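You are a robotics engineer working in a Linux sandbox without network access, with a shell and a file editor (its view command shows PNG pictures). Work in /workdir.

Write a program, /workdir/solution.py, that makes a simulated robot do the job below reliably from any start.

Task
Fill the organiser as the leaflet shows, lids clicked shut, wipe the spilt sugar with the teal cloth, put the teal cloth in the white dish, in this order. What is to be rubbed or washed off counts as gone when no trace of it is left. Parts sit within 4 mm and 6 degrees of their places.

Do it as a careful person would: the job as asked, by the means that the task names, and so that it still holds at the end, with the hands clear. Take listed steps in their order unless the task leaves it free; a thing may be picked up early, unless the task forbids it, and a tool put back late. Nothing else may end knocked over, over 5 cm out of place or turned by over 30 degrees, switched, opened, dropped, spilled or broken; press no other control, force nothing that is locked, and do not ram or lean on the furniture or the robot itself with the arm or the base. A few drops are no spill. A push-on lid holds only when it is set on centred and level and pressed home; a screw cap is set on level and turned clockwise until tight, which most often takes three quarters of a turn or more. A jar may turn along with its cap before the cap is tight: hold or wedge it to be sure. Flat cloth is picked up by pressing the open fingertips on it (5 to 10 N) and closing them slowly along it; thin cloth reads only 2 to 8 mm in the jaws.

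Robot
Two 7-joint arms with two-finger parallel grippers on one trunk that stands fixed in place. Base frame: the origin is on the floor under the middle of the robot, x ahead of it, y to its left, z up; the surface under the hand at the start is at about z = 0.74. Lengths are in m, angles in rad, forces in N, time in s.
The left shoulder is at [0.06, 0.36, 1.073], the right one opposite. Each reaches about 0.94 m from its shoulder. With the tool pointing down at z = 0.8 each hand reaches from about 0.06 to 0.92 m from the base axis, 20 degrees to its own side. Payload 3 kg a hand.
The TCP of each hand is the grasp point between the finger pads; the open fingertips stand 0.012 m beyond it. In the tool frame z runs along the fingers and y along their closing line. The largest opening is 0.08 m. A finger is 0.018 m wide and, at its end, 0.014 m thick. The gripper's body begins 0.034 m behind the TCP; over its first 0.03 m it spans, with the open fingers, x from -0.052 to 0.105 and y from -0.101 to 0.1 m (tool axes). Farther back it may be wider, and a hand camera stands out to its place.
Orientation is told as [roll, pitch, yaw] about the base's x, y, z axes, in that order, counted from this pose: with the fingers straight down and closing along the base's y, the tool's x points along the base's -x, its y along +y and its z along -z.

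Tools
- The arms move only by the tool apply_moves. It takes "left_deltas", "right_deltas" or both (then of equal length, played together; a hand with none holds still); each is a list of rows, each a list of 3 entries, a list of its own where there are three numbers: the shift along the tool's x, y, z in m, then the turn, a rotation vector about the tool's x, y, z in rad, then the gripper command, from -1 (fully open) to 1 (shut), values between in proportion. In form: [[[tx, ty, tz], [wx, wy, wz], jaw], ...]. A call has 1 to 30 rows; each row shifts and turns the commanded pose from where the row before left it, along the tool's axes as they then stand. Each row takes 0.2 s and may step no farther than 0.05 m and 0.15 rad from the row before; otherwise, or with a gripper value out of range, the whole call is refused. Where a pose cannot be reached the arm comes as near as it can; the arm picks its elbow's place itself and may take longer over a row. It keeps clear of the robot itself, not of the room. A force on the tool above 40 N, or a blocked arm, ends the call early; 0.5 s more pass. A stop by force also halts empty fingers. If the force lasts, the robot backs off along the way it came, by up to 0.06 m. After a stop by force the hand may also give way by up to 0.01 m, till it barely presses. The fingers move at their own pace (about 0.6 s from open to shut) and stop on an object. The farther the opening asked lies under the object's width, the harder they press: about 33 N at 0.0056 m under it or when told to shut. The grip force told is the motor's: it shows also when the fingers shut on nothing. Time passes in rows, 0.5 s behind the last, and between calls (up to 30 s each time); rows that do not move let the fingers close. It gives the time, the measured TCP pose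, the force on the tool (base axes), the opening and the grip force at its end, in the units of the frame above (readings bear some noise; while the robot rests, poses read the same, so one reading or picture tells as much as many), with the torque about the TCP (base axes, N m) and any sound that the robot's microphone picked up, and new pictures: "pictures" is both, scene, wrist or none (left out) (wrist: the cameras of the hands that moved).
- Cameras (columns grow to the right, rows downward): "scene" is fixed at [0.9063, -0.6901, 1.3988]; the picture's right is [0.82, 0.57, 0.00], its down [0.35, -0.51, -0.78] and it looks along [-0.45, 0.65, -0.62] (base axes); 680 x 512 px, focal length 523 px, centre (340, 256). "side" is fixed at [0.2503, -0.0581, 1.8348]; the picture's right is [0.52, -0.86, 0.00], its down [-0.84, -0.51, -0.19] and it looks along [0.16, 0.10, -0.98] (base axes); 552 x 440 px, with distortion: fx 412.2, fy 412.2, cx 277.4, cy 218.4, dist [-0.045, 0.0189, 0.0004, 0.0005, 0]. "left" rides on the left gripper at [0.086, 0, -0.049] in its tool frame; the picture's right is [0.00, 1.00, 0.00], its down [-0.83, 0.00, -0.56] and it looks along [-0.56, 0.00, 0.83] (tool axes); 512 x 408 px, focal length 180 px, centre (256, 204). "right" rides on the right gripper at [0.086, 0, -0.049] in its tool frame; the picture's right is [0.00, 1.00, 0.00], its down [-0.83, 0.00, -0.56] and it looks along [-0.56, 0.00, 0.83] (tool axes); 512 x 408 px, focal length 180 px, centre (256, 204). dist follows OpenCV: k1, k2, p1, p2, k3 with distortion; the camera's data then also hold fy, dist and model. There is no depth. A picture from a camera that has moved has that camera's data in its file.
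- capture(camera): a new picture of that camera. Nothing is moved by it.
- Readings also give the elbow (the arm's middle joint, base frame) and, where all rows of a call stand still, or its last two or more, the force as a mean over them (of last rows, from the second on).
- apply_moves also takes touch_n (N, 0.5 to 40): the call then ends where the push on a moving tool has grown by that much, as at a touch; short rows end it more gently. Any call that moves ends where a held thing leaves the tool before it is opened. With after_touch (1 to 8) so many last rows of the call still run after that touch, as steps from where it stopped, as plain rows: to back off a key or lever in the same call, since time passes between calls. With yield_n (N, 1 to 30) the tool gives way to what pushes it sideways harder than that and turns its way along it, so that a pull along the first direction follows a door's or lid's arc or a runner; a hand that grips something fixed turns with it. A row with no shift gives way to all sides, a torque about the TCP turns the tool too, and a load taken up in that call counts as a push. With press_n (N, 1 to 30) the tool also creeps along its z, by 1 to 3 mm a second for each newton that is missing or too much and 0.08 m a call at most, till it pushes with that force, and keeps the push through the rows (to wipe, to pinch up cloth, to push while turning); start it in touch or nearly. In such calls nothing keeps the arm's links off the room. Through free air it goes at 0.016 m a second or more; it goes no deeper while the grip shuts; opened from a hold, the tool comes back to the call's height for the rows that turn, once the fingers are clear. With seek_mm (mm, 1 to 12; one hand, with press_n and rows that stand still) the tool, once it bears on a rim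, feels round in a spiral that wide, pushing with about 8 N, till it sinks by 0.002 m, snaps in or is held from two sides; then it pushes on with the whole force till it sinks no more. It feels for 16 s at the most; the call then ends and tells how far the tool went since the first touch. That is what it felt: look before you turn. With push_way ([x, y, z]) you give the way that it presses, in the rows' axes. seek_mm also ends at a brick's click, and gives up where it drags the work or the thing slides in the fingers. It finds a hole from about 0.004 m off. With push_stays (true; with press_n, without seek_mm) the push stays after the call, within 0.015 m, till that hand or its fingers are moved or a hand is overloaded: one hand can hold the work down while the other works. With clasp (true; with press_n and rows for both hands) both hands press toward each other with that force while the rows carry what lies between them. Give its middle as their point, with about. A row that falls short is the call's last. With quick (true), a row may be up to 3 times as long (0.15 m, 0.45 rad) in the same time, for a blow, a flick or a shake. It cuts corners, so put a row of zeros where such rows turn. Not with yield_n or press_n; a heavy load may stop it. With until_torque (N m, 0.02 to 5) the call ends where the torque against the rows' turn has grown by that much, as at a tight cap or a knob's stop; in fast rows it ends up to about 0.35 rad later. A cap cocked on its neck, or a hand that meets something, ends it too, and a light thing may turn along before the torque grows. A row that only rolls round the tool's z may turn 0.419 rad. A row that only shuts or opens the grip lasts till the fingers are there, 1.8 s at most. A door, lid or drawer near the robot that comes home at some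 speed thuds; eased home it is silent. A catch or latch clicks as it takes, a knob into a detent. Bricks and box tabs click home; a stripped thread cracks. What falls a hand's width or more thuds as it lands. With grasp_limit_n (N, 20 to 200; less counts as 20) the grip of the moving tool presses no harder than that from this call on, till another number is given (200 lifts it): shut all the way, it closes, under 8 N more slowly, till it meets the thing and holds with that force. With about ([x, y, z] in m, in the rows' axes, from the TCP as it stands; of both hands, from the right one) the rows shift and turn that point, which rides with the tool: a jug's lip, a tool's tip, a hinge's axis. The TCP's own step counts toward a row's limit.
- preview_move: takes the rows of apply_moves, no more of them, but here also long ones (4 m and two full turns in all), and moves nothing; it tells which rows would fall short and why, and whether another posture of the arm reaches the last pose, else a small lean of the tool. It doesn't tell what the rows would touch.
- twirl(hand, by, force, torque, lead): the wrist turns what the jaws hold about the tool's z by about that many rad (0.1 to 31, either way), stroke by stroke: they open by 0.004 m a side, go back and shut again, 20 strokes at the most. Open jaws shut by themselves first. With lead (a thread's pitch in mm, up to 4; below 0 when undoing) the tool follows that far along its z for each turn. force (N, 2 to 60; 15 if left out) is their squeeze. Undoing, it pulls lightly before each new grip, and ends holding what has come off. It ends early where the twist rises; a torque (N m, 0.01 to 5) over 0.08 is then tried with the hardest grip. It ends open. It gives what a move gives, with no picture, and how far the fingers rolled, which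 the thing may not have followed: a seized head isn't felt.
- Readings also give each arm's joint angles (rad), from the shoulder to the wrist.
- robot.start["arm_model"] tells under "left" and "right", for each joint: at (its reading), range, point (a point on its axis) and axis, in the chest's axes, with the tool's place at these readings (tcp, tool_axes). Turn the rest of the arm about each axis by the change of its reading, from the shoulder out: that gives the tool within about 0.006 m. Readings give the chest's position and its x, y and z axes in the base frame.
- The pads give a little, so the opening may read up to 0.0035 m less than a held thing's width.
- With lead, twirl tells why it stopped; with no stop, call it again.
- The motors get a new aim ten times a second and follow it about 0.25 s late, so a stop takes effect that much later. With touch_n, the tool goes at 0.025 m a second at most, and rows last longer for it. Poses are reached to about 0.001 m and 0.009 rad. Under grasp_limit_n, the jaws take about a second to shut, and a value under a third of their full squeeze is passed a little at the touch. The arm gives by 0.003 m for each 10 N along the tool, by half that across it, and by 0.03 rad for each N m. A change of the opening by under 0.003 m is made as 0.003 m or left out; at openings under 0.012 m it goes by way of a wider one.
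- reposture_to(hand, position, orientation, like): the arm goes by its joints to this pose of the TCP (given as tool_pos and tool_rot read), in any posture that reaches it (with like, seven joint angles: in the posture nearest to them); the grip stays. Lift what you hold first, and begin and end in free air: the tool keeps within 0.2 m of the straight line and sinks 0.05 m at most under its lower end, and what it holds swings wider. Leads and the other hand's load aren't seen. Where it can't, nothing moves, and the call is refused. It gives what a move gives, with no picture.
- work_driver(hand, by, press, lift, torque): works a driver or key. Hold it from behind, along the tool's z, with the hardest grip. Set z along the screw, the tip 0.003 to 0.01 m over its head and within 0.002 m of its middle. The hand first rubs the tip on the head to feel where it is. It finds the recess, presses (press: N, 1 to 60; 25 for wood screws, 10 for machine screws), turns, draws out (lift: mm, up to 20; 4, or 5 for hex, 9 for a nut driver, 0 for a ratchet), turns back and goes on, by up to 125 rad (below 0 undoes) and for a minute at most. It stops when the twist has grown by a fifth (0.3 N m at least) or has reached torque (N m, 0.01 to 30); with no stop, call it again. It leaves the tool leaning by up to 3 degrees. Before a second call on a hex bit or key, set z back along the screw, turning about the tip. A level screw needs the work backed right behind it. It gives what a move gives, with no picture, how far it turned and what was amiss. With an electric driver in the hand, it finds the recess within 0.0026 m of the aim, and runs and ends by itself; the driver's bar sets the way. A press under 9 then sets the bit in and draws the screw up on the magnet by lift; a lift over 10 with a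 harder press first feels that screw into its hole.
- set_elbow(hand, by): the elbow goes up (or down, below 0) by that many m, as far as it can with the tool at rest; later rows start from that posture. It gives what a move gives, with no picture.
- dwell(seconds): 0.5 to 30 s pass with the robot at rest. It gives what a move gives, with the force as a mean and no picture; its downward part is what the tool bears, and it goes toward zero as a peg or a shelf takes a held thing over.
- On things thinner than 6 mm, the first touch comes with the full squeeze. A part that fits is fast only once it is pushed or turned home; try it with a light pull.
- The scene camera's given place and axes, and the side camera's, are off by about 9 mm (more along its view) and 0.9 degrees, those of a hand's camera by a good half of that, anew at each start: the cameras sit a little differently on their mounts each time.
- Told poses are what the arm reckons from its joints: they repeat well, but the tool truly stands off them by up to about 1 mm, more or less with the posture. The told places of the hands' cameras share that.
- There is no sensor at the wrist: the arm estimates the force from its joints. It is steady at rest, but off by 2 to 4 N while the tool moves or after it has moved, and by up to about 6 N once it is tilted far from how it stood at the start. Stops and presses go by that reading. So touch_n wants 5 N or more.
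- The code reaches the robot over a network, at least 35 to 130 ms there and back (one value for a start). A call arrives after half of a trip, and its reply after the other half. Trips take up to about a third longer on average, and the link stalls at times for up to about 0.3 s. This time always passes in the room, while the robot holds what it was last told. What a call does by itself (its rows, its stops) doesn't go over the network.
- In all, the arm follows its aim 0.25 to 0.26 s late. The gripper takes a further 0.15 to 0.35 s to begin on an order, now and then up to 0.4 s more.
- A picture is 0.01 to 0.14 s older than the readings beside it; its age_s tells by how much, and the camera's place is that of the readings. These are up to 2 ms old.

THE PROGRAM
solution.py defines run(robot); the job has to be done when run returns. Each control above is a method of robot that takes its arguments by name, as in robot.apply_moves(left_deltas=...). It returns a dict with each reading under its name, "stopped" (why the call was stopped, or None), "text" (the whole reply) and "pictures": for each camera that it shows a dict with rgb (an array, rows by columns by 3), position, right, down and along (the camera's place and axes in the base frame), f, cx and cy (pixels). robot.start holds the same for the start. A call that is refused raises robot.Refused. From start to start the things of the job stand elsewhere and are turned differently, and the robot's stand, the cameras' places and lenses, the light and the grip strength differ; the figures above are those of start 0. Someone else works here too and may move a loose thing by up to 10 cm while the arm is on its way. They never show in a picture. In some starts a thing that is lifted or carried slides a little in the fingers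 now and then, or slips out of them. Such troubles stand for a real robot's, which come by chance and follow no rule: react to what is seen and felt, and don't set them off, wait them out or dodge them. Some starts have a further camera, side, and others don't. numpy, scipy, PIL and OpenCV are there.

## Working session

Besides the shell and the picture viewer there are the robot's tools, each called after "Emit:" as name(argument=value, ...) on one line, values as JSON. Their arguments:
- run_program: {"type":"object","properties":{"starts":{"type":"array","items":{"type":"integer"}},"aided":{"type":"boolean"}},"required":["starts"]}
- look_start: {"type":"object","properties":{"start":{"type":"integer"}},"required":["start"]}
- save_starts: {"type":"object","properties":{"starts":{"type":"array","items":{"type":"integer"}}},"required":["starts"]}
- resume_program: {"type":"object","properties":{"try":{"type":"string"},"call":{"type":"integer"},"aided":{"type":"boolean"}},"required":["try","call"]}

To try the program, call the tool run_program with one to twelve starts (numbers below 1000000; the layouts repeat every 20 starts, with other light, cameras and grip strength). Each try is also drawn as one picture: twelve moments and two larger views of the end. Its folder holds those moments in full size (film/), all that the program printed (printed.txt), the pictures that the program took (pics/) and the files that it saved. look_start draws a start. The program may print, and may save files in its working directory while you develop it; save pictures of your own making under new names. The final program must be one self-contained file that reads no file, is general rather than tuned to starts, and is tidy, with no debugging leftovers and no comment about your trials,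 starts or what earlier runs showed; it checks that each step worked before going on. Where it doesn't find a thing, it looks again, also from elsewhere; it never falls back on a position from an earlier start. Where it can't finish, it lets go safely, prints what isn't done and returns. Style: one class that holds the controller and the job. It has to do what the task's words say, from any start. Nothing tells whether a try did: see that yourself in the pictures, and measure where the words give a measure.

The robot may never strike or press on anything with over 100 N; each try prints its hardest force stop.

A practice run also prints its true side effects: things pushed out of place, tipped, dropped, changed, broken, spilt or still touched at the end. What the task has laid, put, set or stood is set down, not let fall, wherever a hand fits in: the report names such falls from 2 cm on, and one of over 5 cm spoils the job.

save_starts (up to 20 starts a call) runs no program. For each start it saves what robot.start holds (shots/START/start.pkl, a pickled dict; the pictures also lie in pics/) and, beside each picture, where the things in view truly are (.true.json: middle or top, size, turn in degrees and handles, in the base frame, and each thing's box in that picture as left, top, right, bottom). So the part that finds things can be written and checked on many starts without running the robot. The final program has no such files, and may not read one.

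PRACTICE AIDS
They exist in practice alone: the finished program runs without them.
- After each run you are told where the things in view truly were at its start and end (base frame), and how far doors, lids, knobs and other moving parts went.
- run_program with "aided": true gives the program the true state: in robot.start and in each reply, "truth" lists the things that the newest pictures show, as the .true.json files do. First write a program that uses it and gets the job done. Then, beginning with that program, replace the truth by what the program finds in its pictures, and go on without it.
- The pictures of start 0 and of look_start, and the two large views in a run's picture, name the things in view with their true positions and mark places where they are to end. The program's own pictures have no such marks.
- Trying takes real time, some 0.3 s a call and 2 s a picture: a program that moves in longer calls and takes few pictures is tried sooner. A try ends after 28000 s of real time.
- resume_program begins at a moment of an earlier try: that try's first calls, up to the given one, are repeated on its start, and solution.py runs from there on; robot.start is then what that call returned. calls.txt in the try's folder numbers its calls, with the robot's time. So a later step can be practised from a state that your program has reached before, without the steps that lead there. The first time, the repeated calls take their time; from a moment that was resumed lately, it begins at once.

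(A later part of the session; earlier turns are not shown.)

```bash
cd /workdir && cat src/d_job.py | tail -n +341; cat mkinj.sh src/inject.py
```

```text
        attempts = Counter()
        while name := self.next_part() or self.inspect_organiser():
            attempts[name] += 1
            if attempts[name] > ATTEMPTS:
                raise RuntimeError(f"the {name} would not go into its place")
            if not self.seated(name):
                self.bring_on(name)
            if self.seated(name) and (PARTS[name].press is None or self.press_home(name)):
                self.done.add(name)

    def bring_on(self, name):
        """Take a part to its seat or, if that can't be done, to where it lies better."""
        if plan := (self.choose(seat_plans(self.scene, name))
                    or self.choose(relay_plans(self.scene, self.table, name))
                    or self.choose(relay_plans(self.scene, self.table, name, tipped=True))):
            if self.transfer(plan):
                return
            self.penalties[plan.key] += 1
        elif self.penalties[name] % 3 < 2 and (plan := self.choose(rough_plans(self.scene, name))):
            self.penalties.update({name: 1, plan.key: 2})
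            if self.approach(plan):
                self.grasp(plan)
        else:
            self.penalties[name] += 1
            self.drag(name)
        self.let_go()
        self.locate(name)

    def drag(self, name):
        """Draw a part that can't be taken where it lies a little way into the open."""
        if plan := self.choose(drag_plans(self.scene, self.table, name)):
            self.penalties[plan.key] += 3
            self.openings[self.hand] = 0
            if self.travel(raised(plan.pick, 0.04)):
                on_top = self.lower(self.tool(), raised(plan.pick, -0.012), 0.024)
                press = {"press_n": 5, "push_way": (-self.tool()[2, :3]).tolist()}
                self.move(shifted(self.tool(), (plan.place - plan.pick)[:3, 3]), pace=0.005,
                          **(press if on_top else {"touch_n": 12}))
                self.lift(0.1)

    def transfer(self, plan):
        """Take a part and set it down as planned; False if a step of that failed."""
        name = plan.name
        goal = plan.place @ inverse(plan.pick) @ self.scene[name]
        if not (self.approach(plan) and self.grasp(plan)):
            return False
        self.heard_click = False
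        if plan.seat and (base := PARTS[name].base) != "tray":
            goal = shifted(goal, (self.scene[base] - seat_of(self.scene, base))[:3, 3] * (1, 1, 0))
        return self.set_down(goal, PARTS[name].sink * plan.seat) and self.release(goal)

    def approach(self, plan):
        """Bring the open fingers round a part by sight; False if it isn't where it was."""
        name, views = plan.name, []
        in_part = inverse(self.scene[name]) @ plan.pick
        top = transform(self.scene[name], SHAPES[name].points)[:, 2].max()
        low = top + 0.026 - plan.pick[2, 3]
        self.openings[self.hand] = plan.hold.wide
        for go, height in ((self.travel, low + 0.08), (self.move, low)):
            if not go(raised(self.scene[name] @ in_part, height)):
                return False
            views.append(self.look())
            slack = resting_slack(name, self.scene[name], 0.003)
            score = refit(views[-1:], name, self.scene, slack, (7, 4, 3, 2))[0]
            if score < DEMANDS[min(3, self.searches[name])]:
                return False
            self.scene[name] = refit(views, name, self.scene, slack, (7, 4, 3, 2, 2))[1]
            if self.find_missing(views[-1:], name):
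                return False
        return (self.reaches(plan.pick, plan.place)
                and not self.lower(views[-1].tool, self.scene[name] @ in_part, 0))

    def grasp(self, plan):
        """Shut the fingers on a part and measure how it lies in them; False if it doesn't."""
        name = plan.name
        self.set_opening(0, grasp_limit_n=PARTS[name].squeeze)
        if abs(self.width() - plan.hold.width + 0.001) > min(0.005, 0.7 * plan.hold.width):
            self.set_opening(plan.hold.wide)
            return False
        view, look = self.look(), "squeezed pack" if name == "pack" else name
        scene = {look if other == name else other: pose for other, pose in self.scene.items()}
        slack = resting_slack(name, scene[look], 0.002)
        centred, moved = (refit([view], look, scene, np.multiply(slack, (along, 1, 1, 1, 1, 1)),
                                (7, 4, 3, 2, 2), pose_of(yaw=heading(view.tool)))
                          for along in (0, 1))
        scene[look] = moved[1] if moved[0] > 1.3 * centred[0] else centred[1]
        score, seen = refit([view], look, scene, IN_HAND, (3, 2, 2), view.tool)
        self.held = SimpleNamespace(
            name=name, shape=look, hold=plan.hold, width=self.width(), score=score,
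            pose=inverse(view.tool) @ scene[look], seen=inverse(view.tool) @ seen)
        return True

    def still_holding(self):
        """Whether the load is still in the hand; if not, the hand rises clear of it."""
        if "left the tool" in self.reading["text"]:
            self.note(self.robot.dwell(seconds=1.5))
        if self.held and self.width() < 0.4 * self.held.width:
            name, self.held = self.held.name, None
            self.scene[name] = pose_of((*self.tool()[:2, 3], TABLE))
            self.lift(max(0, TABLE + 0.24 - self.tool()[2, 3]))
        return self.held is not None

    def measure_hold(self, view, gain):
        """Follow a part that has slid in the fingers, or swung, if that fits better by the gain.

        False if it has moved too far to be followed; it is then reckoned to hang low.
        """
        held = self.held
        scene = {name: pose for name, pose in self.scene.items() if name != held.name}

        def best(swings, slack, axes):
            trials = [raised(view.tool @ pose_of(pitch=swing) @ held.seen, -slide)
                      for slide in (0, 0.005, 0.011) for swing in swings]
            fits = [refit([view], held.shape, {**scene, held.shape: pose}, slack, (8, 5, 3, 2, 2),
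                          axes) for pose in trials]
            return max(fits, key=lambda entry: entry[0])

        kept = view.tool @ held.seen
        fits = [(evidence([view], held.shape, {**scene, held.shape: kept}), kept),
                best([0], (0, 0, 0.003, 0, 0, 0), np.eye(4)),
                best([0, -0.1, 0.1], IN_HAND, view.tool)]
        (score, pose), _ = max(zip(fits, (1, 1.1, gain)), key=lambda entry: entry[0][0] / entry[1])
        if not (followed := score > min(CONVINCING, 0.5 * held.score)):
            pose = raised(kept, -0.75 * SHAPES[held.shape].radius)
        held.pose = inverse(view.tool) @ pose @ inverse(held.seen) @ held.pose
        held.seen = inverse(view.tool) @ pose
        return followed

    def set_down(self, goal, sink):
        """Lower the held part till it stands at a goal, sunk that deep; False if it doesn't."""
        held = self.held
        for gain in (1.35, 1.1, 1.1):
            there = self.travel(raised(goal @ inverse(held.pose), sink + 0.02))
            if not self.still_holding() or not there:
                return False
            view = self.look_at_tray() if sink else self.look()
            if not self.measure_hold(view, gain):
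                return False
            place = goal @ inverse(held.pose)
            if np.linalg.norm((view.tool - place)[:2, 3]) > 0.006:
                continue
            self.lower(view.tool, raised(place, -0.005), sink + 0.009)
            if self.still_holding() and sink and self.tool()[2, 3] - place[2, 3] > 0.004:
                self.play(deltas([np.eye(4)] * 4, 1), press_n=10, seek_mm=4,
                          push_way=(-self.tool()[2, :3]).tolist())
            if not self.still_holding():
                return False
            if not sink or self.tool()[2, 3] - place[2, 3] < 0.004:
                return True
            self.lift(sink + 0.02)
        return False

    def release(self, goal):
        """Open, make sure that the part has stayed behind, and rise; False if it isn't there."""
        held, start = self.held, self.tool()
        name, self.held = held.name, None
        self.set_opening(held.hold.narrow)
        for twist, push in SHAKES:
            self.move(raised(start, 0.008), pace=0.004)
            view = self.look_at_tray()
            slack = resting_slack(name, goal, 0.001)
            score, self.scene[name] = refit([view], name, {**self.scene, name: goal}, slack)
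            higher = max(refit([view], name, {**self.scene, name: raised(goal, height)}, slack)[0]
                         for height in (0.008, 0.012, 0.017, 0.025, 0.033))
            if higher < score + 0.1:
                break
            self.move(raised(start, -push), pace=0.002, touch_n=35)
            self.move(self.tool() @ pose_of(yaw=twist), start)
        self.lift(0.05)
        return higher < score + 0.1 and score > CONVINCING

    def let_go(self):
        """Stand whatever is held on a bare part of the table, and open the hand."""
        if not self.still_holding():
            return
        held = self.held
        place = resting_place(self.scene, self.table, self.hand, self.tool(), held)
        self.travel(raised(place, 0.03))
        if self.still_holding():
            depth = self.tool()[2, 3] - TABLE - 0.016
            self.lower(self.tool(), raised(self.tool(), -depth), depth)
            self.scene[held.name], self.held = self.tool() @ held.pose, None
            self.set_opening(held.hold.wide)

    def press_home(self, name):
        """Press a seated lid with the fingertips, harder each time; False if it doesn't click."""
        if not self.heard_click and (plan := self.choose(press_plans(self.scene, name))):
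            self.penalties[plan.key] += 2
            self.openings[self.hand] = PARTS[name].press
            along = plan.pick[:3, 2]
            way = unit(-along[2] * along - (0, 0, 1))
            for force, pace in PRESSES if self.travel(raised(plan.pick, 0.02)) else ():
                self.move(raised(plan.pick, 0.003), pace=0.008)
                self.move(plan.pick, shifted(plan.pick, 0.02 * way), pace=pace, touch_n=force)
                if self.heard_click:
                    break
            self.lift(0.05)
        if not self.heard_click:
            self.locate(name)
        return self.heard_click

    def inspect_organiser(self):
        """Look at the filled organiser from three sides; gives a part that is amiss, or None."""
        views = self.look_round(self.scene["tray"][:3, 3])
        for name in ("cover", "flask", "soy", "vinegar", "cap"):
            if self.confirm(views, name, 0.001) < CONVINCING:
                self.locate(name)
        return self.next_part()

    # ---- the cloth

    def take_cloth(self, goals):
        """Pinch up the cloth with a hand that can bring it to a goal; False if that failed."""
        self.locate("cloth")
        plan = (self.choose(cloth_plans(self.scene, goals))
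                or self.choose(cloth_plans(self.scene, self.places_for_both_hands())))
        if plan is None:
            raise RuntimeError("the cloth can't be taken where it lies")
        self.penalties[plan.key] += 0.5
        self.openings[self.hand] = FULL_OPENING
        for height in (0.14, 0.07):
            if not (self.travel if height > 0.1 else self.move)(raised(plan.pick, height)):
                return False
            pose = find_cloth([self.look()], plan.pick[:3, 3], 0.3)
            if pose is None or np.linalg.norm((pose - self.scene["cloth"])[:2, 3]) > 0.025:
                return False
        press = {"press_n": 8} if self.lower(self.tool(), plan.pick, 0.016) else {}
        self.openings[self.hand] = 0
        closing = [*np.linspace(-1, 1, 13)[1:].tolist(), 1, 1, 1]
        self.play([[[0, 0, 0], [0, 0, 0], jaw] for jaw in closing], grasp_limit_n=200, **press)
        self.lift(0.07)
        if self.width() < 0.003:
            return False
        self.held = SimpleNamespace(name="cloth", shape="gathered cloth", hold=plan.hold,
                                    pose=inverse(plan.hold.pose), width=0.005)
        return True

    def cloth_place(self, goals):
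        """A tool pose at which the held cloth lies on one of the goals, or else None."""
        plans = [plan for plan in cloth_plans(self.scene, goals, held=True)
                 if plan.hand == self.hand]
        for plan in plans:
            plan.cost += 2 * (plan.hold is not self.held.hold)
        plan = self.choose(plans)
        return plan and plan.place

    def wipe_up_sugar(self):
        middle = np.append(self.table.mean(axis=0), TABLE)
        searches = itertools.chain([self.look_round(middle)], map(self.overview, OVERVIEW_TURNS))
        spills = (largest_cluster(find_sugar(views, self.scene, self.table, middle, 1.0))
                  for views in searches)
        if (sugar := next((spill for spill in spills if len(spill) > 100), None)) is None:
            raise RuntimeError("the sugar was not found")
        frame = pose_of(sugar.mean(axis=0), yaw=heading(self.scene["tray"]))
        for _ in range(ATTEMPTS):
            if not (self.held or self.take_cloth([frame])):
                continue
            if (place := self.cloth_place([frame])) is None:
                raise RuntimeError("the sugar is out of reach")
            corners = lanes(terrain_of(self.scene, "cloth"), sugar, frame)
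            if not self.rub([shifted(place, corner - frame[:3, 3]) for corner in corners]):
                continue
            views = self.look_from([raised(place @ pose_of(shift), 0.17) for shift in PAST_CLOTH])
            others = {name: pose for name, pose in self.scene.items() if name != "cloth"}
            traces = find_sugar(views, others, self.table, frame[:3, 3], 0.26)
            self.still_holding()
            if len(traces) == 0:
                self.done.add("sugar")
                return
            sugar = traces
        raise RuntimeError("the sugar would not come off")

    def rub(self, poses):
        """Press the held cloth on the table and lead it through poses; False if cut short."""
        done = self.travel(raised(poses[0], 0.05)) and self.lower(self.tool(), poses[0], 0.016)
        if done and self.still_holding():
            level = self.tool()[2, 3] - poses[0][2, 3]
            done = self.move(*(raised(pose, level) for pose in poses[1:]), pace=0.015, press_n=6)
        self.lift(0.08)
        return self.still_holding() and done

    def places_for_both_hands(self):
        return [pose_of(spot) for spot in free_spots(terrain_of(self.scene, "cloth"), self.table,
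                                                     BETWEEN_HANDS, BETWEEN_HANDS, 0.08, 1)]

    def put_cloth_in_dish(self):
        for _ in range(ATTEMPTS):
            goals = [self.scene["dish"] @ pose_of(yaw=yaw) for yaw in np.arange(4) * np.pi / 4]
            if not (self.held or self.take_cloth(goals)):
                continue
            if (place := self.cloth_place(goals)) is None:
                if (place := self.cloth_place(self.places_for_both_hands())) is None:
                    break
                self.lay_cloth(place)
            elif self.dish_is_under(place) and self.lay_cloth(place):
                self.done.add("cloth")
                return
        raise RuntimeError("the cloth could not be laid in the dish")

    def dish_is_under(self, place):
        """Bring the cloth over a place and look whether the dish still stands there."""
        if not self.travel(raised(place, 0.12)) or not self.still_holding():
            return False
        before = self.scene["dish"]
        if self.confirm([self.look()], "dish", 0.002) < CONVINCING:
            self.locate("dish")
        return np.linalg.norm((self.scene["dish"] - before)[:2, 3]) < 0.01

    def lay_cloth(self, place):
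        """Lay the held cloth down and let it go; False if it isn't seen there afterwards."""
        if not self.travel(raised(place, 0.05)) or not self.still_holding():
            return False
        self.lower(self.tool(), raised(place, 0.002), 0.02)
        self.set_opening(0.04)
        self.scene["cloth"], self.held = pose_of((*place[:2, 3], TABLE)), None
        self.lift(0.14)
        pose = find_cloth([self.look()], place[:3, 3], 0.3)
        return pose is not None and np.linalg.norm((pose - place)[:2, 3]) < 0.025


def run(robot):
    Job(robot).run()
#!/bin/bash
# mkinj.sh SEED NDROP HARSH [names...]
s=$1; n=$2; h=$3; shift 3; c=${*:-holder pack cover flask soy vinegar pot cap cloth}
(echo "SEED,NDROP,HARSH,CHOICE=$s,$n,$h,'$c'.split()"; cat /workdir/src/inject.py) > /workdir/tmp/inj.py; /workdir/build.sh dev tmp/inj.py
# ---- development only: the program itself opens its hand on the way, to practise recovery
_travel=Job.travel; PLAN={}
def travel(self,end):
    if not PLAN:
        g=PLAN['g']=np.random.default_rng(SEED+zlib.crc32(self.robot.start['pictures']['left']['rgb'][:4].tobytes()))
        PLAN['drops']=list(g.choice(CHOICE,NDROP,replace=False)); log('INJECT plan',*PLAN['drops'])
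    g=PLAN['g']
    if self.held and self.held.name in PLAN['drops'] and np.linalg.norm((end-self.tool())[:2,3])>0.06:
        name=self.held.name; PLAN['drops'].remove(name)
        load=transform(self.held.pose,SHAPES[self.held.shape].points[::3])
        way=route(terrain_of(self.scene,name),self.table,self.hand,self.tool(),end,np.vstack([hand_points(self.width()),load]),TABLE)
        path=self.path(self.tool(),way,0.04); k=int(g.integers(len(path)//3,len(path)-2))
        if g.random()<HARSH and name!='cloth':
            self.play(deltas(path[:k+1],self.jaw())); T=self.tool(); tilt=g.uniform(0.6,1.0)*g.choice([-1,1])
            opts=[raised(T,0.05)@pose_of(pitch=s*tilt) for s in (1,-1)]
            T2=min(opts,key=lambda P:strain(self.hand,P)+3*(P[2,2]>-0.4)); self.move(raised(T,0.05),T2); self.set_opening(FULL_OPENING); how='harsh'
        else:
            self.play(deltas(path[:k+1],self.jaw())[-26:] if k<=26 else deltas(path[:k+1],self.jaw())) if k>26 else None
            self.play((deltas(path[:k+1],self.jaw()) if k<=26 else [])[:-1]+deltas(path[k-1:k+2],-1)); self.openings[self.hand]=FULL_OPENING; how='moving'
        self.note(self.robot.dwell(seconds=1.0)); self.lift(0.09); self.set_opening(0)
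        log('INJECT',name,how,'at',f3(self.tool()[:3,3])); return False
    return _travel(self,end)
Job.travel=travel
```

```bash
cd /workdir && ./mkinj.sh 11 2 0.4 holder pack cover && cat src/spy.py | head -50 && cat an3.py
```

```text
2126 solution.py


# ======================= development only =======================
import pickle, sys, time, traceback, zlib
LOG=open(globals().get('LOGNAME','log.txt'),'w'); DEPTH=[0]; TRUTH={}; JOB=[None]
def log(*a): LOG.write(' '*DEPTH[0]+' '.join(map(str,a))+'\n'); LOG.flush()
NAMES={'tissue holder':'holder','tissue pack':'pack','tissue cover':'cover','peach flask':'flask','soy sauce cruet':'soy','vinegar cruet':'vinegar','toothpick pot':'pot','toothpick cap':'cap','teal cloth':'cloth','white dish':'dish','leaflet':'leaflet','spilt sugar':'sugar'}
def f3(x,k=1000): return '['+' '.join('%.1f'%(v*k) for v in np.ravel(x))+']'
def terr(name,P):
    t=TRUTH.get(name.replace('squeezed ',''))
    if name=='tray' and 'sugar' in TRUTH: return 'err'+f3(P[:2,3]-TRUTH['sugar']['centre'][:2]-(0.175,0.025))+f3(heading(P),57.3)
    if not t or P is None: return ''
    s='err'+f3(transform(P,SHAPES[name].centre)-t['centre'])
    if SHAPES[name].turn and 'yaw' in t: s+=f3(wrapped(heading(P)-np.radians(t['yaw']+90*(name=='leaflet')),SHAPES[name].turn),57.3)
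    tilt=np.degrees(np.arccos(np.clip(P[2,2],-1,1)))
    if name!='leaflet' and (tilt>1 or (t.get('tilt') or 0)>1): s+=' tilt %.0f/%s'%(tilt,t.get('tilt'))
    return s
class Spy:
    def __init__(s,robot):
        s.r=robot; s.Refused=robot.Refused; s.n=0; s.pics=0; s.rec=open('rec.pkl','wb') if not globals().get('REPLAY') else None; s.start=robot.start; s.note('start',{},robot.start)
    def note(s,name,k,r):
        if s.rec:
            d={a:b for a,b in r.items() if a!='arm_model'}
            d['pictures']={c:{**p,'rgb':cv2.imencode('.png',p['rgb'])[1]} for c,p in (r.get('pictures') or {}).items() if name!='start'}
            pickle.dump((name,k,d),s.rec); s.rec.flush()
        held=JOB[0] and JOB[0].held and JOB[0].held.name
        for t in r.get('truth') or []:
            if 'centre' not in t or t['name'] not in NAMES: continue
            n=NAMES[t['name']]; old=TRUTH.get(n); TRUTH[n]=t
            if old and n!=held and np.linalg.norm(np.subtract(old['centre'],t['centre']))>0.004: log('MOVED',n,old['centre'],t['centre'],t.get('tilt'))
    def __getattr__(s,name):
        def call(**k):
            s.n+=1; r=getattr(s.r,name)(**k); s.note(name,k,r); h=JOB[0].hand
            opt={a:(b if not isinstance(b,list) else len(b)) for a,b in k.items()}
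            if name=='capture': log('#%d pic %d'%(s.n,s.pics),h); s.pics+=1
            elif name=='preview_move':
                if 'fall short' in r['text']: log('#%d preview'%s.n,r['text'][:170].replace('\n',' '))
            else:
                ex=[x[:200] for x in r['text'].split('\n') if not x.startswith(('left_','right_','clock','chest','left joints','right joints','stops so far')) and 'changed by as much' not in x]
                log('#%d'%s.n,name if name!='apply_moves' else '',*['%s=%s'%(a.replace('_deltas',''),b) for a,b in opt.items()],'t',r['clock'],f3(r[h+'_tool_pos']),f3(r[h+'_tool_rot'],57.3),'F',f3(r[h+'_wrist_force'],1),'w',r[h+'_grip_width'],'q3 %.2f'%r[h+'_joint angles'][2],'STOP' if r['stopped'] else '',ex or '')
            return r
        return call
def show(x):
    if isinstance(x,SimpleNamespace) and hasattr(x,'pick'):
        g=lambda T:'%.0f/%.0f'%(np.degrees(wrist_turn(x.hand,T)[0]),np.degrees(Rotation.from_matrix((T@FINGERS_DOWN)[:3,:3]).as_euler('xyz')[1]))
        return 'plan(%s %s c%.1f %s>%s %s)'%(x.key,'seat' if getattr(x,'seat',0) else 'DRAG' if x.key[1]=='drag' else 'ROUGH' if x.key[1]=='rough' else 'RELAY' if x.key[0] in PARTS and x.key[2]!='press' else '',x.cost,g(x.pick),g(x.place),f3(x.place[:3,3]))
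    if isinstance(x,(str,bool,np.bool_,float,int)) or x is None: return str(x)
    if isinstance(x,list): return str(x) if all(isinstance(v,str) for v in x) else 'list%d'%len(x)
    return '.'
def trace(name):
# an3.py RUNPAT... : only the notable events of a batch
import sys,glob,re
for pat in sys.argv[1:]:
  for d in sorted(glob.glob(f'runs/{pat}*')):
    out=[]; part=''; call=pic=''; f=''; last=''
    for l in open(d+'/log.txt'):
        s=re.sub(r' cpu [\d.]+','',l.strip())
        if m:=re.match(r'#(\d+)',s): call=m[1]
        if m:=re.search(r'pic (\d+)',s): pic=m[1]
        if s.startswith(('> bring_on','> press_home')): part=s.split()[-1]
        if s.startswith('> wipe'): part='cloth'
        t=None
        if s.startswith('found'): f=s
        elif s.startswith('< recognise') and 'cloth' not in s:
            e=re.search(r'err\[(.*?)\]',s); bad='FAIL' in s or e and max(abs(float(x)) for x in e[1].split())>(4 if part else 9) and 'leaflet' not in s and 'tray' not in s
            ti=re.search(r'tilt (\d+)/(\d+)',s); bad=bad or ti and abs(int(ti[1])-int(ti[2]))>8
            if bad: t=f[:16]+' '+s.split(' ',3)[3]
            elif ti and int(ti[1])>5 and part: t='%s t%s'%(s.split()[2],ti[1])
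        elif s.startswith('< choose') and (m:=re.search('RELAY|DRAG|ROUGH',s)): t=m[0]
        elif s.startswith('#') and (m:=re.search('seek_mm|left the tool|out of reach|passed its limit|blocked|force on',s)): t=m[0].upper()
        elif 'HOLD CHANGED' in s and max(abs(float(x)) for x in re.findall(r'CHANGED\[(.*?)\]',s)[0].split())>2.5: t='slid'+re.findall(r'CHANGED(\[.*?\])',s)[0]
        elif s.startswith('INJECT') and 'plan' not in s: t='INJ '+s.split()[2]
        elif 'FAIL' in s and not re.search('look_closely|recognise',s) and not(last.startswith(('INJ','LEFT')) and 'set_down' in s): t=s[2:].split()[0]+'!'
        elif s.startswith('< find_missing'): t='missing'
        elif s.startswith('sugar') and not(s.startswith('sugar 0') or int(s.split()[1])>2000): t=s[:12]
        elif s.startswith('Traceback') or 'Error' in s: t=s
        elif s.startswith('END') and not s.startswith('END []'): t=s
        if t: out.append(('' if out and lastpart==part else f'\n   {part}: ')+f'{t}@{call}/{pic}'); lastpart=part; last=t
    print('==',d[5:],open(d+'/printed.txt').read().strip()[:80].replace('\n',' '),' '.join(out[:60]))
```

```bash
cd /workdir && cat src/c_planning.py
```

```text
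# ------------------------------------------------------------------------- planning

CELL = 0.002
GAP_COSTS = {0.004: 4.0, 0.006: 2.0, 0.010: 0.8, 0.016: 0.25, 0.024: 0.0}
ABOVE_PARTS = TABLE + 0.125
BETWEEN_HANDS = np.array([0.48, 0, TABLE])
REGRASP_COST = 6.0


def cells_of(points):
    """Row and column of the terrain's cells under some points."""
    cells = ((points[..., :2] + (0, 1)) / CELL).astype(int)
    return np.clip(cells[..., 0], 0, 699), np.clip(cells[..., 1], 0, 999)


def heights_of(scene, *without):
    """A map of the heights of the scene's things."""
    heights = np.full((700, 1000), TABLE, np.float32)
    for name in scene.keys() - without:
        points = transform(scene[name], SHAPES[name].points)
        np.maximum.at(heights, cells_of(points), points[:, 2])
    return cv2.morphologyEx(heights, cv2.MORPH_CLOSE, np.ones((5, 5)))


def floor_of(scene):
    """A map of the heights of the bare tray, with its pockets, and of the table."""
    heights = heights_of({"tray": scene["tray"]})
    for pocket in POCKETS:
        rows, columns = cells_of(transform(scene["tray"], pocket))
        paint(heights, np.column_stack([columns, rows]), TABLE + POCKET_FLOOR, 0)
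    return cv2.erode(heights, np.ones((5, 5)))


def terrain_of(scene, *without):
    """Maps of the scene's heights, with the things widened by each of the gaps in turn."""
    heights = heights_of(scene, *without)
    discs = [cv2.getStructuringElement(cv2.MORPH_ELLIPSE, (2 * round(gap / CELL) + 1,) * 2)
             for gap in GAP_COSTS]
    return np.dstack([cv2.dilate(heights, disc) for disc in discs])


def headroom(terrain, hand, pose, body):
    """How far a body that rides on the tool stays over the terrain, for each of the gaps."""
    points = np.vstack([transform(pose, body), forearm_points(hand, pose)])
    return (points[:, 2:] - terrain[cells_of(points)]).min(axis=0)


def pose_cost(terrain, hand, pose, body):
    """Cost of coming straight down to a pose: infinite if it is out of reach or blocked."""
    cost = max(strain(hand, raised(pose, height)) for height in (0, 0.1))
    if cost == np.inf:
        return cost
    clear = headroom(terrain, hand, pose, body) > 0.0025
    lean = np.arccos(np.clip(-pose[2, 2], -1, 1))
    return cost + 0.75 * lean + min(itertools.compress(GAP_COSTS.values(), clear), default=np.inf)


def route(terrain, table, hand, start, end, body, floor):
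    """The poses of a low way from start to end that clears the terrain and a floor."""
    line = [start, *waypoints(hand, start, end, 0.025)]
    sideways = unit(np.cross((0, 0, 1), end[:3, 3] - start[:3, 3]))
    terrain, ways = np.maximum(terrain[..., -1:], floor), []
    least_bend = min(0.2, *(wrist_bend(hand, raised(pose, 0.05)) for pose in (start, end)))
    for detour in (0, -0.06, 0.06, -0.12, 0.12):
        way = [shifted(pose, sideways * detour * np.sin(angle))
               for pose, angle in zip(line, np.linspace(0, np.pi, len(line)))]
        heights = maximum_filter1d([
            pose[2, 3] + max(0, 0.018 - headroom(terrain, hand, pose, body)[0],
                             min(0.15, 0.3 * (least_bend - wrist_bend(hand, pose))))
            for pose in way], 3)
        heights = np.minimum(np.maximum.accumulate(heights),
                             np.maximum.accumulate(heights[::-1])[::-1])
        way = [raised(pose, height - pose[2, 3]) for pose, height in zip(way, heights)]
        overhang = 0 if table is None else 0.06 - inset(table, np.array(way)[:, :3, 3]).min()
        ways.append((heights.mean() + 0.15 * abs(detour) + 2 * max(0, overhang)
                     + 0.03 * max(min(10, strain(hand, pose)) for pose in way), way))
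    way = min(ways, key=lambda entry: entry[0])[1]
    return [way[0], *way, way[-1], end]


def viewpoints(terrain, hand, point, angles, aside=0.0):
    """Poses from which the hand's camera looks at a point; angles: turn, lean and distance.

    aside: how far from the fingers' side of the picture's middle the point is to show.
    """
    outward = (point - SHOULDERS[hand]) * (1, 1, 0)
    easiest = unit(outward) * 0.5 - outward
    terrain, poses = np.maximum(terrain, ABOVE_PARTS), []
    for turn, lean, distance in angles:
        tool = tool_pose((0, 0, 0), np.arctan2(outward[1], outward[0]) + turn, lean)
        camera = tool @ CAMERA_MOUNT @ pose_of(roll=aside)
        tool = shifted(tool, point - distance * camera[:3, 2] - camera[:3, 3])
        choices = (shifted(tool, share * easiest + (0, 0, rise))
                   for share in (0, 0.25, 0.5, 0.75, 1) for rise in (0, 0.04, 0.08))
        poses += itertools.islice((
            pose for pose in choices if strain(hand, pose) < 1
            and headroom(terrain, hand, pose, hand_points(FULL_OPENING))[-1] > 0.02), 1)
    return poses


def spins(name, step=np.pi / 18):
    """The turns about its upright axis that leave a thing looking the same."""
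    return [pose_of(yaw=yaw) for yaw in np.arange(0, 2 * np.pi - 0.01, SHAPES[name].turn or step)]


def hold_of(pose, width, cost):
    """A tool's pose on a part of some width, with the openings for taking and leaving it."""
    wide = min(FULL_OPENING, width + (0.024 if width > 0.01 else 0.016))
    return SimpleNamespace(pose=pose, width=width, cost=cost, wide=wide,
                           narrow=min(wide, width + 0.012))


@functools.cache
def holds(name):
    """The tool's poses in a part's frame at which the hand can hold it."""
    surface, found = cKDTree(SHAPES[name].points), []
    for way in PARTS[name].grips if name in PARTS else CLOTH_GRIPS:
        for lean in way.leans:
            pose = tool_pose((way.x, way.y, way.depth + tip_depth(lean)), way.yaw, lean)
            pose = pose_of(roll=-way.roll) @ shifted(pose, -PAD_MIDDLE * pose[:3, 2] * (1, 1, 0))
            if surface.query(transform(pose, HAND_POINTS))[0].min() > 0.004:
                found.append(hold_of(pose, way.width, way.cost))
    return found


def grasps(terrain, name, pose, wide, tilts=(0,)):
    """For each hand and hold, the best few tool poses on a part at this pose, with their costs.

    tilts: how far the part may be tipped from that pose, to settle into it once it is let go.
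    """
    found = {}
    for index, hold in enumerate(holds(name)):
        body = hand_points(hold.wide if wide else hold.narrow)
        for spin, tilt in itertools.product(spins(name), tilts):
            tool = pose @ spin @ hold.pose
            if tilt:
                tool = raised(tool @ pose_of(pitch=tilt), abs(tilt) * SHAPES[name].radius)
            if abs(tool[2, 1]) > (0.5 if SHAPES[name].turn else 0.12) or tool[2, 2] > -0.57:
                continue
            for hand in HANDS:
                if (cost := pose_cost(terrain, hand, tool, body) + 10 * abs(tilt)) < np.inf:
                    found.setdefault((hand, index), []).append((cost, tool))
    return {key: sorted(tools, key=lambda entry: entry[0])[:5] for key, tools in found.items()}


def carry_cost(hand, pick, place):
    """Cost of the wrist's turn on a low way between two poses, and of its nearly flipping there."""
    turn = abs(wrist_turn(hand, pick)[0] - wrist_turn(hand, place)[0])
    bends = [wrist_bend(hand, raised(pose, 0.06))
             for pose in waypoints(hand, pick, place, 0.2, 0.6)[:-1]]
    return 0.1 * turn + 5 * (0.2 - min([0.2, *bends]))


def transfers(name, picks, places, extra_cost=0.0, seat=False):
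    """Plans that take a part from one of the picks to one of the places in the same hold."""
    plans = []
    for hand, index in sorted(picks.keys() & places.keys()):
        hold = holds(name)[index]
        for (pick_cost, pick), (place_cost, place) in itertools.product(picks[hand, index],
                                                                        places[hand, index]):
            cost = pick_cost + place_cost + hold.cost + carry_cost(hand, pick, place) + extra_cost
            plans.append(SimpleNamespace(name=name, hand=hand, hold=hold, pick=pick, place=place,
                                         seat=seat, cost=cost, key=(name, hand, index)))
    return plans


def free_spots(terrain, table, start, end, radius, count):
    """Some bare places on the table, as near as may be to the way from start to end."""
    grid = np.mgrid[0.2:1:0.02, -0.7:0.7:0.02, TABLE:1].reshape(3, -1).T
    disc = np.vstack([circle(radius * share, 0, count=16) for share in (0, 0.33, 0.67, 1)])
    bare = terrain[cells_of(grid[:, None] + disc)][..., -1].max(axis=1) < TABLE + 0.001
    grid, spots = grid[bare & (inset(table, grid) > radius + 0.04)], []
    detours = 1.2 * np.linalg.norm(grid - start, axis=1) + np.linalg.norm(grid - end, axis=1)
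    for spot in grid[detours.argsort()]:
        if len(spots) < count and all(np.linalg.norm(spot - other) > 0.07 for other in spots):
            spots.append(spot)
    return spots


def resting_place(scene, table, hand, tool, held):
    """A pose near the tool's, turned alike, at which its load rests on a bare part of the table."""
    model, terrain = SHAPES[held.shape], terrain_of(scene, held.name)
    lowest = transform(tool @ held.pose, model.points)[:, 2].min()
    under = np.append(transform(tool @ held.pose, model.centre)[:2], lowest)
    spots = free_spots(terrain, table, under, under, model.radius, 12) or [(*under[:2], TABLE)]
    body = hand_points(FULL_OPENING)
    return min((shifted(tool, spot - under) for spot in spots),
               key=lambda place: pose_cost(terrain, hand, raised(place, 0.004), body))


def seat_of(scene, name):
    return scene["tray"] @ PARTS[name].seat


def seat_terrain(scene, name):
    """The terrain round a part's seat, without the parts that are stacked there."""
    seat, earlier = PARTS[name].seat[:2, 3], list(PARTS)[:list(PARTS).index(name)]
    stack = [other for other in earlier if (PARTS[other].seat[:2, 3] == seat).all()]
    return terrain_of(scene, name, *stack)


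def seat_plans(scene, name):
    """Plans that take a part straight to its seat."""
    picks = grasps(terrain_of(scene, name), name, scene[name], wide=True)
    places = grasps(seat_terrain(scene, name), name, seat_of(scene, name), wide=False)
    return transfers(name, picks, places, seat=True)


def relay_plans(scene, table, name, tipped=False):
    """Plans that set a part down where it can be taken anew, on its cheapest way to its seat."""
    terrain, seat, radius = terrain_of(scene, name), seat_of(scene, name), SHAPES[name].radius
    picks = grasps(terrain, name, scene[name], wide=True)
    if not picks:
        return []
    middle = transform(scene[name], SHAPES[name].centre)
    turns = UPRIGHT if scene[name][2, 2] > 0.9 else (*UPRIGHT, (0, np.pi / 2))
    spots = free_spots(terrain, table, middle, seat[:3, 3], radius, 5)
    spots += free_spots(terrain, table, BETWEEN_HANDS, BETWEEN_HANDS, radius + 0.02, 4)
    stops = []
    for spot, rest in itertools.product(spots, rests(name, np.pi / 6, turns)):
        places = onward = grasps(terrain, name, shifted(rest, spot), wide=True)
        if tipped:
            places = {**grasps(terrain, name, shifted(rest, spot), True, (-LEAN_STEP, LEAN_STEP)),
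                      **onward}
        stops.append(SimpleNamespace(places=places, picks=onward,
                                     way=np.linalg.norm(spot - middle)))

    seats = grasps(seat_terrain(scene, name), name, seat, wide=False)
    remaining = defaultdict(lambda: np.inf, {key: tools[0][0] for key, tools in seats.items()})
    for _, stop in itertools.product(range(4), stops):
        stop.cost = REGRASP_COST + min((tools[0][0] + holds(name)[key[1]].cost + remaining[key]
                                        for key, tools in stop.picks.items()), default=np.inf)
        for key, tools in stop.places.items():
            remaining[key] = min(remaining[key], tools[0][0] + stop.cost)
    return [plan for stop in stops if stop.cost < np.inf
            for plan in transfers(name, picks, stop.places, stop.cost + 3 * stop.way)]


def pinch(points, tool):
    """The hold that shutting fingers get on a thing's points, about at a pose; None if poor."""
    local = transform(inverse(tool), points)
    beside = np.abs(local[:, [0, 2]] - (0, PAD_MIDDLE)).max(axis=1) - 0.008
    between = local[beside < 0]
    if len(between) < 4:
        return None
    low, high = between[:, 1].min(), between[:, 1].max()
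    bulge = np.ptp(local[beside < 0.004, 1]) - (high - low)
    sides = between[between[:, 1] < low + 0.001], between[between[:, 1] > high - 0.001]
    skew = cKDTree(sides[0][:, [0, 2]]).query(sides[1][:, [0, 2]])[0].min()
    hold = hold_of(tool @ pose_of((0, (low + high) / 2, 0)), high - low, 1000 * bulge + 200 * skew)
    if abs(tool[2, 1]) < 0.1:
        hold.wide = hold.narrow
    return hold if 0.02 < hold.width < FULL_OPENING - 0.01 and hold.cost < 3 else None


def rough_plans(scene, name):
    """Plans that pinch a part anyhow, only to lift it out of where it lies."""
    terrain, model, pose, plans = terrain_of(scene, name), SHAPES[name], scene[name], []
    points, middle = transform(pose, model.points), transform(pose, model.centre)
    surface, axis = cKDTree(points), pose[:3, np.ptp(model.points, axis=0).argmax()]
    if model.hollow:  # the pads find nothing to bear on in its mouth
        mouth = model.hollow.mouth
        points = points[(np.abs(model.points[:, 2] - mouth[0, 2]) > 0.001)
                        | (inset(mouth[:, :2], model.points) < 0)]
    lines = [pose[:3, 2], -pose[:3, 2], *((pose @ spin)[:3, 1] for spin in spins(name, np.pi / 12))]
    for index, (share, rise, (x, y, z), lean) in enumerate(itertools.product(
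            np.linspace(-0.75, 0.75, 7), (0, 0.004, 0.008, 0.014, 0.02),
            [line for line in lines if abs(line[2]) < 0.6], FROM_ABOVE[::2])):
        place = middle + share * model.radius * axis + (0, 0, rise)
        tool = tool_pose(place, np.arctan2(-x, y), 0, np.arcsin(z)) @ pose_of(pitch=lean)
        if not (hold := pinch(points, tool)):
            continue
        body = hand_points(hold.wide)
        descent = transform(hold.pose, body) + np.arange(5)[:, None, None] * (0, 0, 0.006)
        for hand in HANDS:
            cost = pose_cost(terrain, hand, hold.pose, body)
            if cost < np.inf and surface.query(descent, distance_upper_bound=0.003)[0].min() > 1:
                cost += hold.cost + 4 * abs(share) + 300 * rise + 3 * abs(z)
                plans.append(SimpleNamespace(
                    name=name, hand=hand, hold=hold, pick=hold.pose, place=hold.pose, cost=cost,
                    key=(name, "rough", index)))
    return plans


def drag_plans(scene, table, name):
    """Plans that draw a part into the open with the shut fingertips on its top or in its mouth."""
    terrain, heights, body = terrain_of(scene, name), heights_of(scene, name), hand_points(0)
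    points = transform(scene[name], SHAPES[name].points)
    middle = transform(scene[name], SHAPES[name].centre)
    top = points[np.linalg.norm((points - middle)[:, :2], axis=1) < 0.01, 2].max()
    if (hollow := SHAPES[name].hollow) and hollow.facing * scene[name][2, 2] > 0.7:
        top -= 0.012
    picks = [tool_pose((*middle[:2], top + tip_depth(lean)), yaw, lean)
             for yaw in np.arange(12) * np.pi / 6 for lean in LEAN_STEP * np.array([-5, -3, 0, 3])]
    picks = [(cost, hand, pick) for hand in HANDS for pick in picks
             if (cost := pose_cost(terrain, hand, pick, body)) < np.inf]
    plans = []
    for way, shift in enumerate(circle(0.06, 0, count=16)):
        swept = points + np.linspace(0, 1, 8)[:, None, None] * shift
        blocked = (heights[cells_of(swept)] > swept[..., 2] + 0.003).mean(axis=1)
        crowding = (terrain[cells_of(swept[-1])][:, -1] > TABLE + 0.001).mean()
        if blocked.max() <= blocked[0] and inset(table, middle + shift) > 0.1:
            for cost, hand, pick in picks:
                place = shifted(pick, shift)
                cost += (pose_cost(terrain, hand, place, body) + 10 * crowding
                         + 10 * np.linalg.norm(middle + shift - BETWEEN_HANDS))
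                if cost < np.inf:
                    plans.append(SimpleNamespace(name=name, hand=hand, pick=pick, place=place,
                                                 cost=cost, key=(name, "drag", way)))
    return plans


def press_plans(scene, name):
    """Plans that set the fingertips on the middle of a seated lid."""
    terrain, body, plans = seat_terrain(scene, name), hand_points(PARTS[name].press), []
    for hand, lean, spin in itertools.product(HANDS, FROM_ABOVE[2:-2], spins(name)):
        pose = tool_pose((0, 0, 0), 0, lean)
        tip = transform(pose, np.array([-0.009 * np.sign(lean.round(3)), 0, FINGERTIP]))
        pose = scene[name] @ spin @ shifted(pose, (0, 0, SHAPES[name].height) - tip)
        if (cost := pose_cost(terrain, hand, raised(pose, -0.002), body)) < np.inf:
            plans.append(SimpleNamespace(hand=hand, pick=pose, place=pose, cost=cost + abs(lean),
                                         key=(name, hand, "press")))
    return plans


def cloth_plans(scene, goals, held=False):
    """Plans that take the cloth to one of the goals, from where it lies or from the hand."""
    terrain, plans = terrain_of(scene, "cloth", "dish"), []
    picks = None if held else grasps(terrain, "cloth", scene["cloth"], wide=True)
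    for goal in goals:
        places = grasps(terrain, "cloth", goal, wide=False)
        plans += transfers("cloth", places if held else picks, places)
    return plans


def lanes(terrain, sugar, frame):
    """The turning points of a zigzag of the cloth over some points, across a frame's x axis.

    A lane ends early where the cloth would run into something.
    """
    def free(x, y):
        outline = transform(frame, along_loop(rectangle(0.11, 0.06, 0, (x, y)), 0.005)[0])
        return terrain[cells_of(outline)][:, 0].max() < TABLE + 0.001

    local = transform(inverse(frame), sugar)
    (near, right, _), (far, left, _) = local.min(axis=0), local.max(axis=0)
    half = max(0.005, (far - near) / 2 - 0.025)
    ends = [left + 0.035, right - 0.035]
    corners = []
    for across in (near + far) / 2 + np.linspace(-half, half, 2 * int(np.ceil(half / 0.02))):
        for end in ends:
            stops = np.linspace(end, np.clip(end, right + 0.015, left - 0.015), 8)
            corners.append((across, next((y for y in stops if free(across, y)), stops[-1]), 0))
        ends.reverse()
    return transform(frame, np.array(corners))
```

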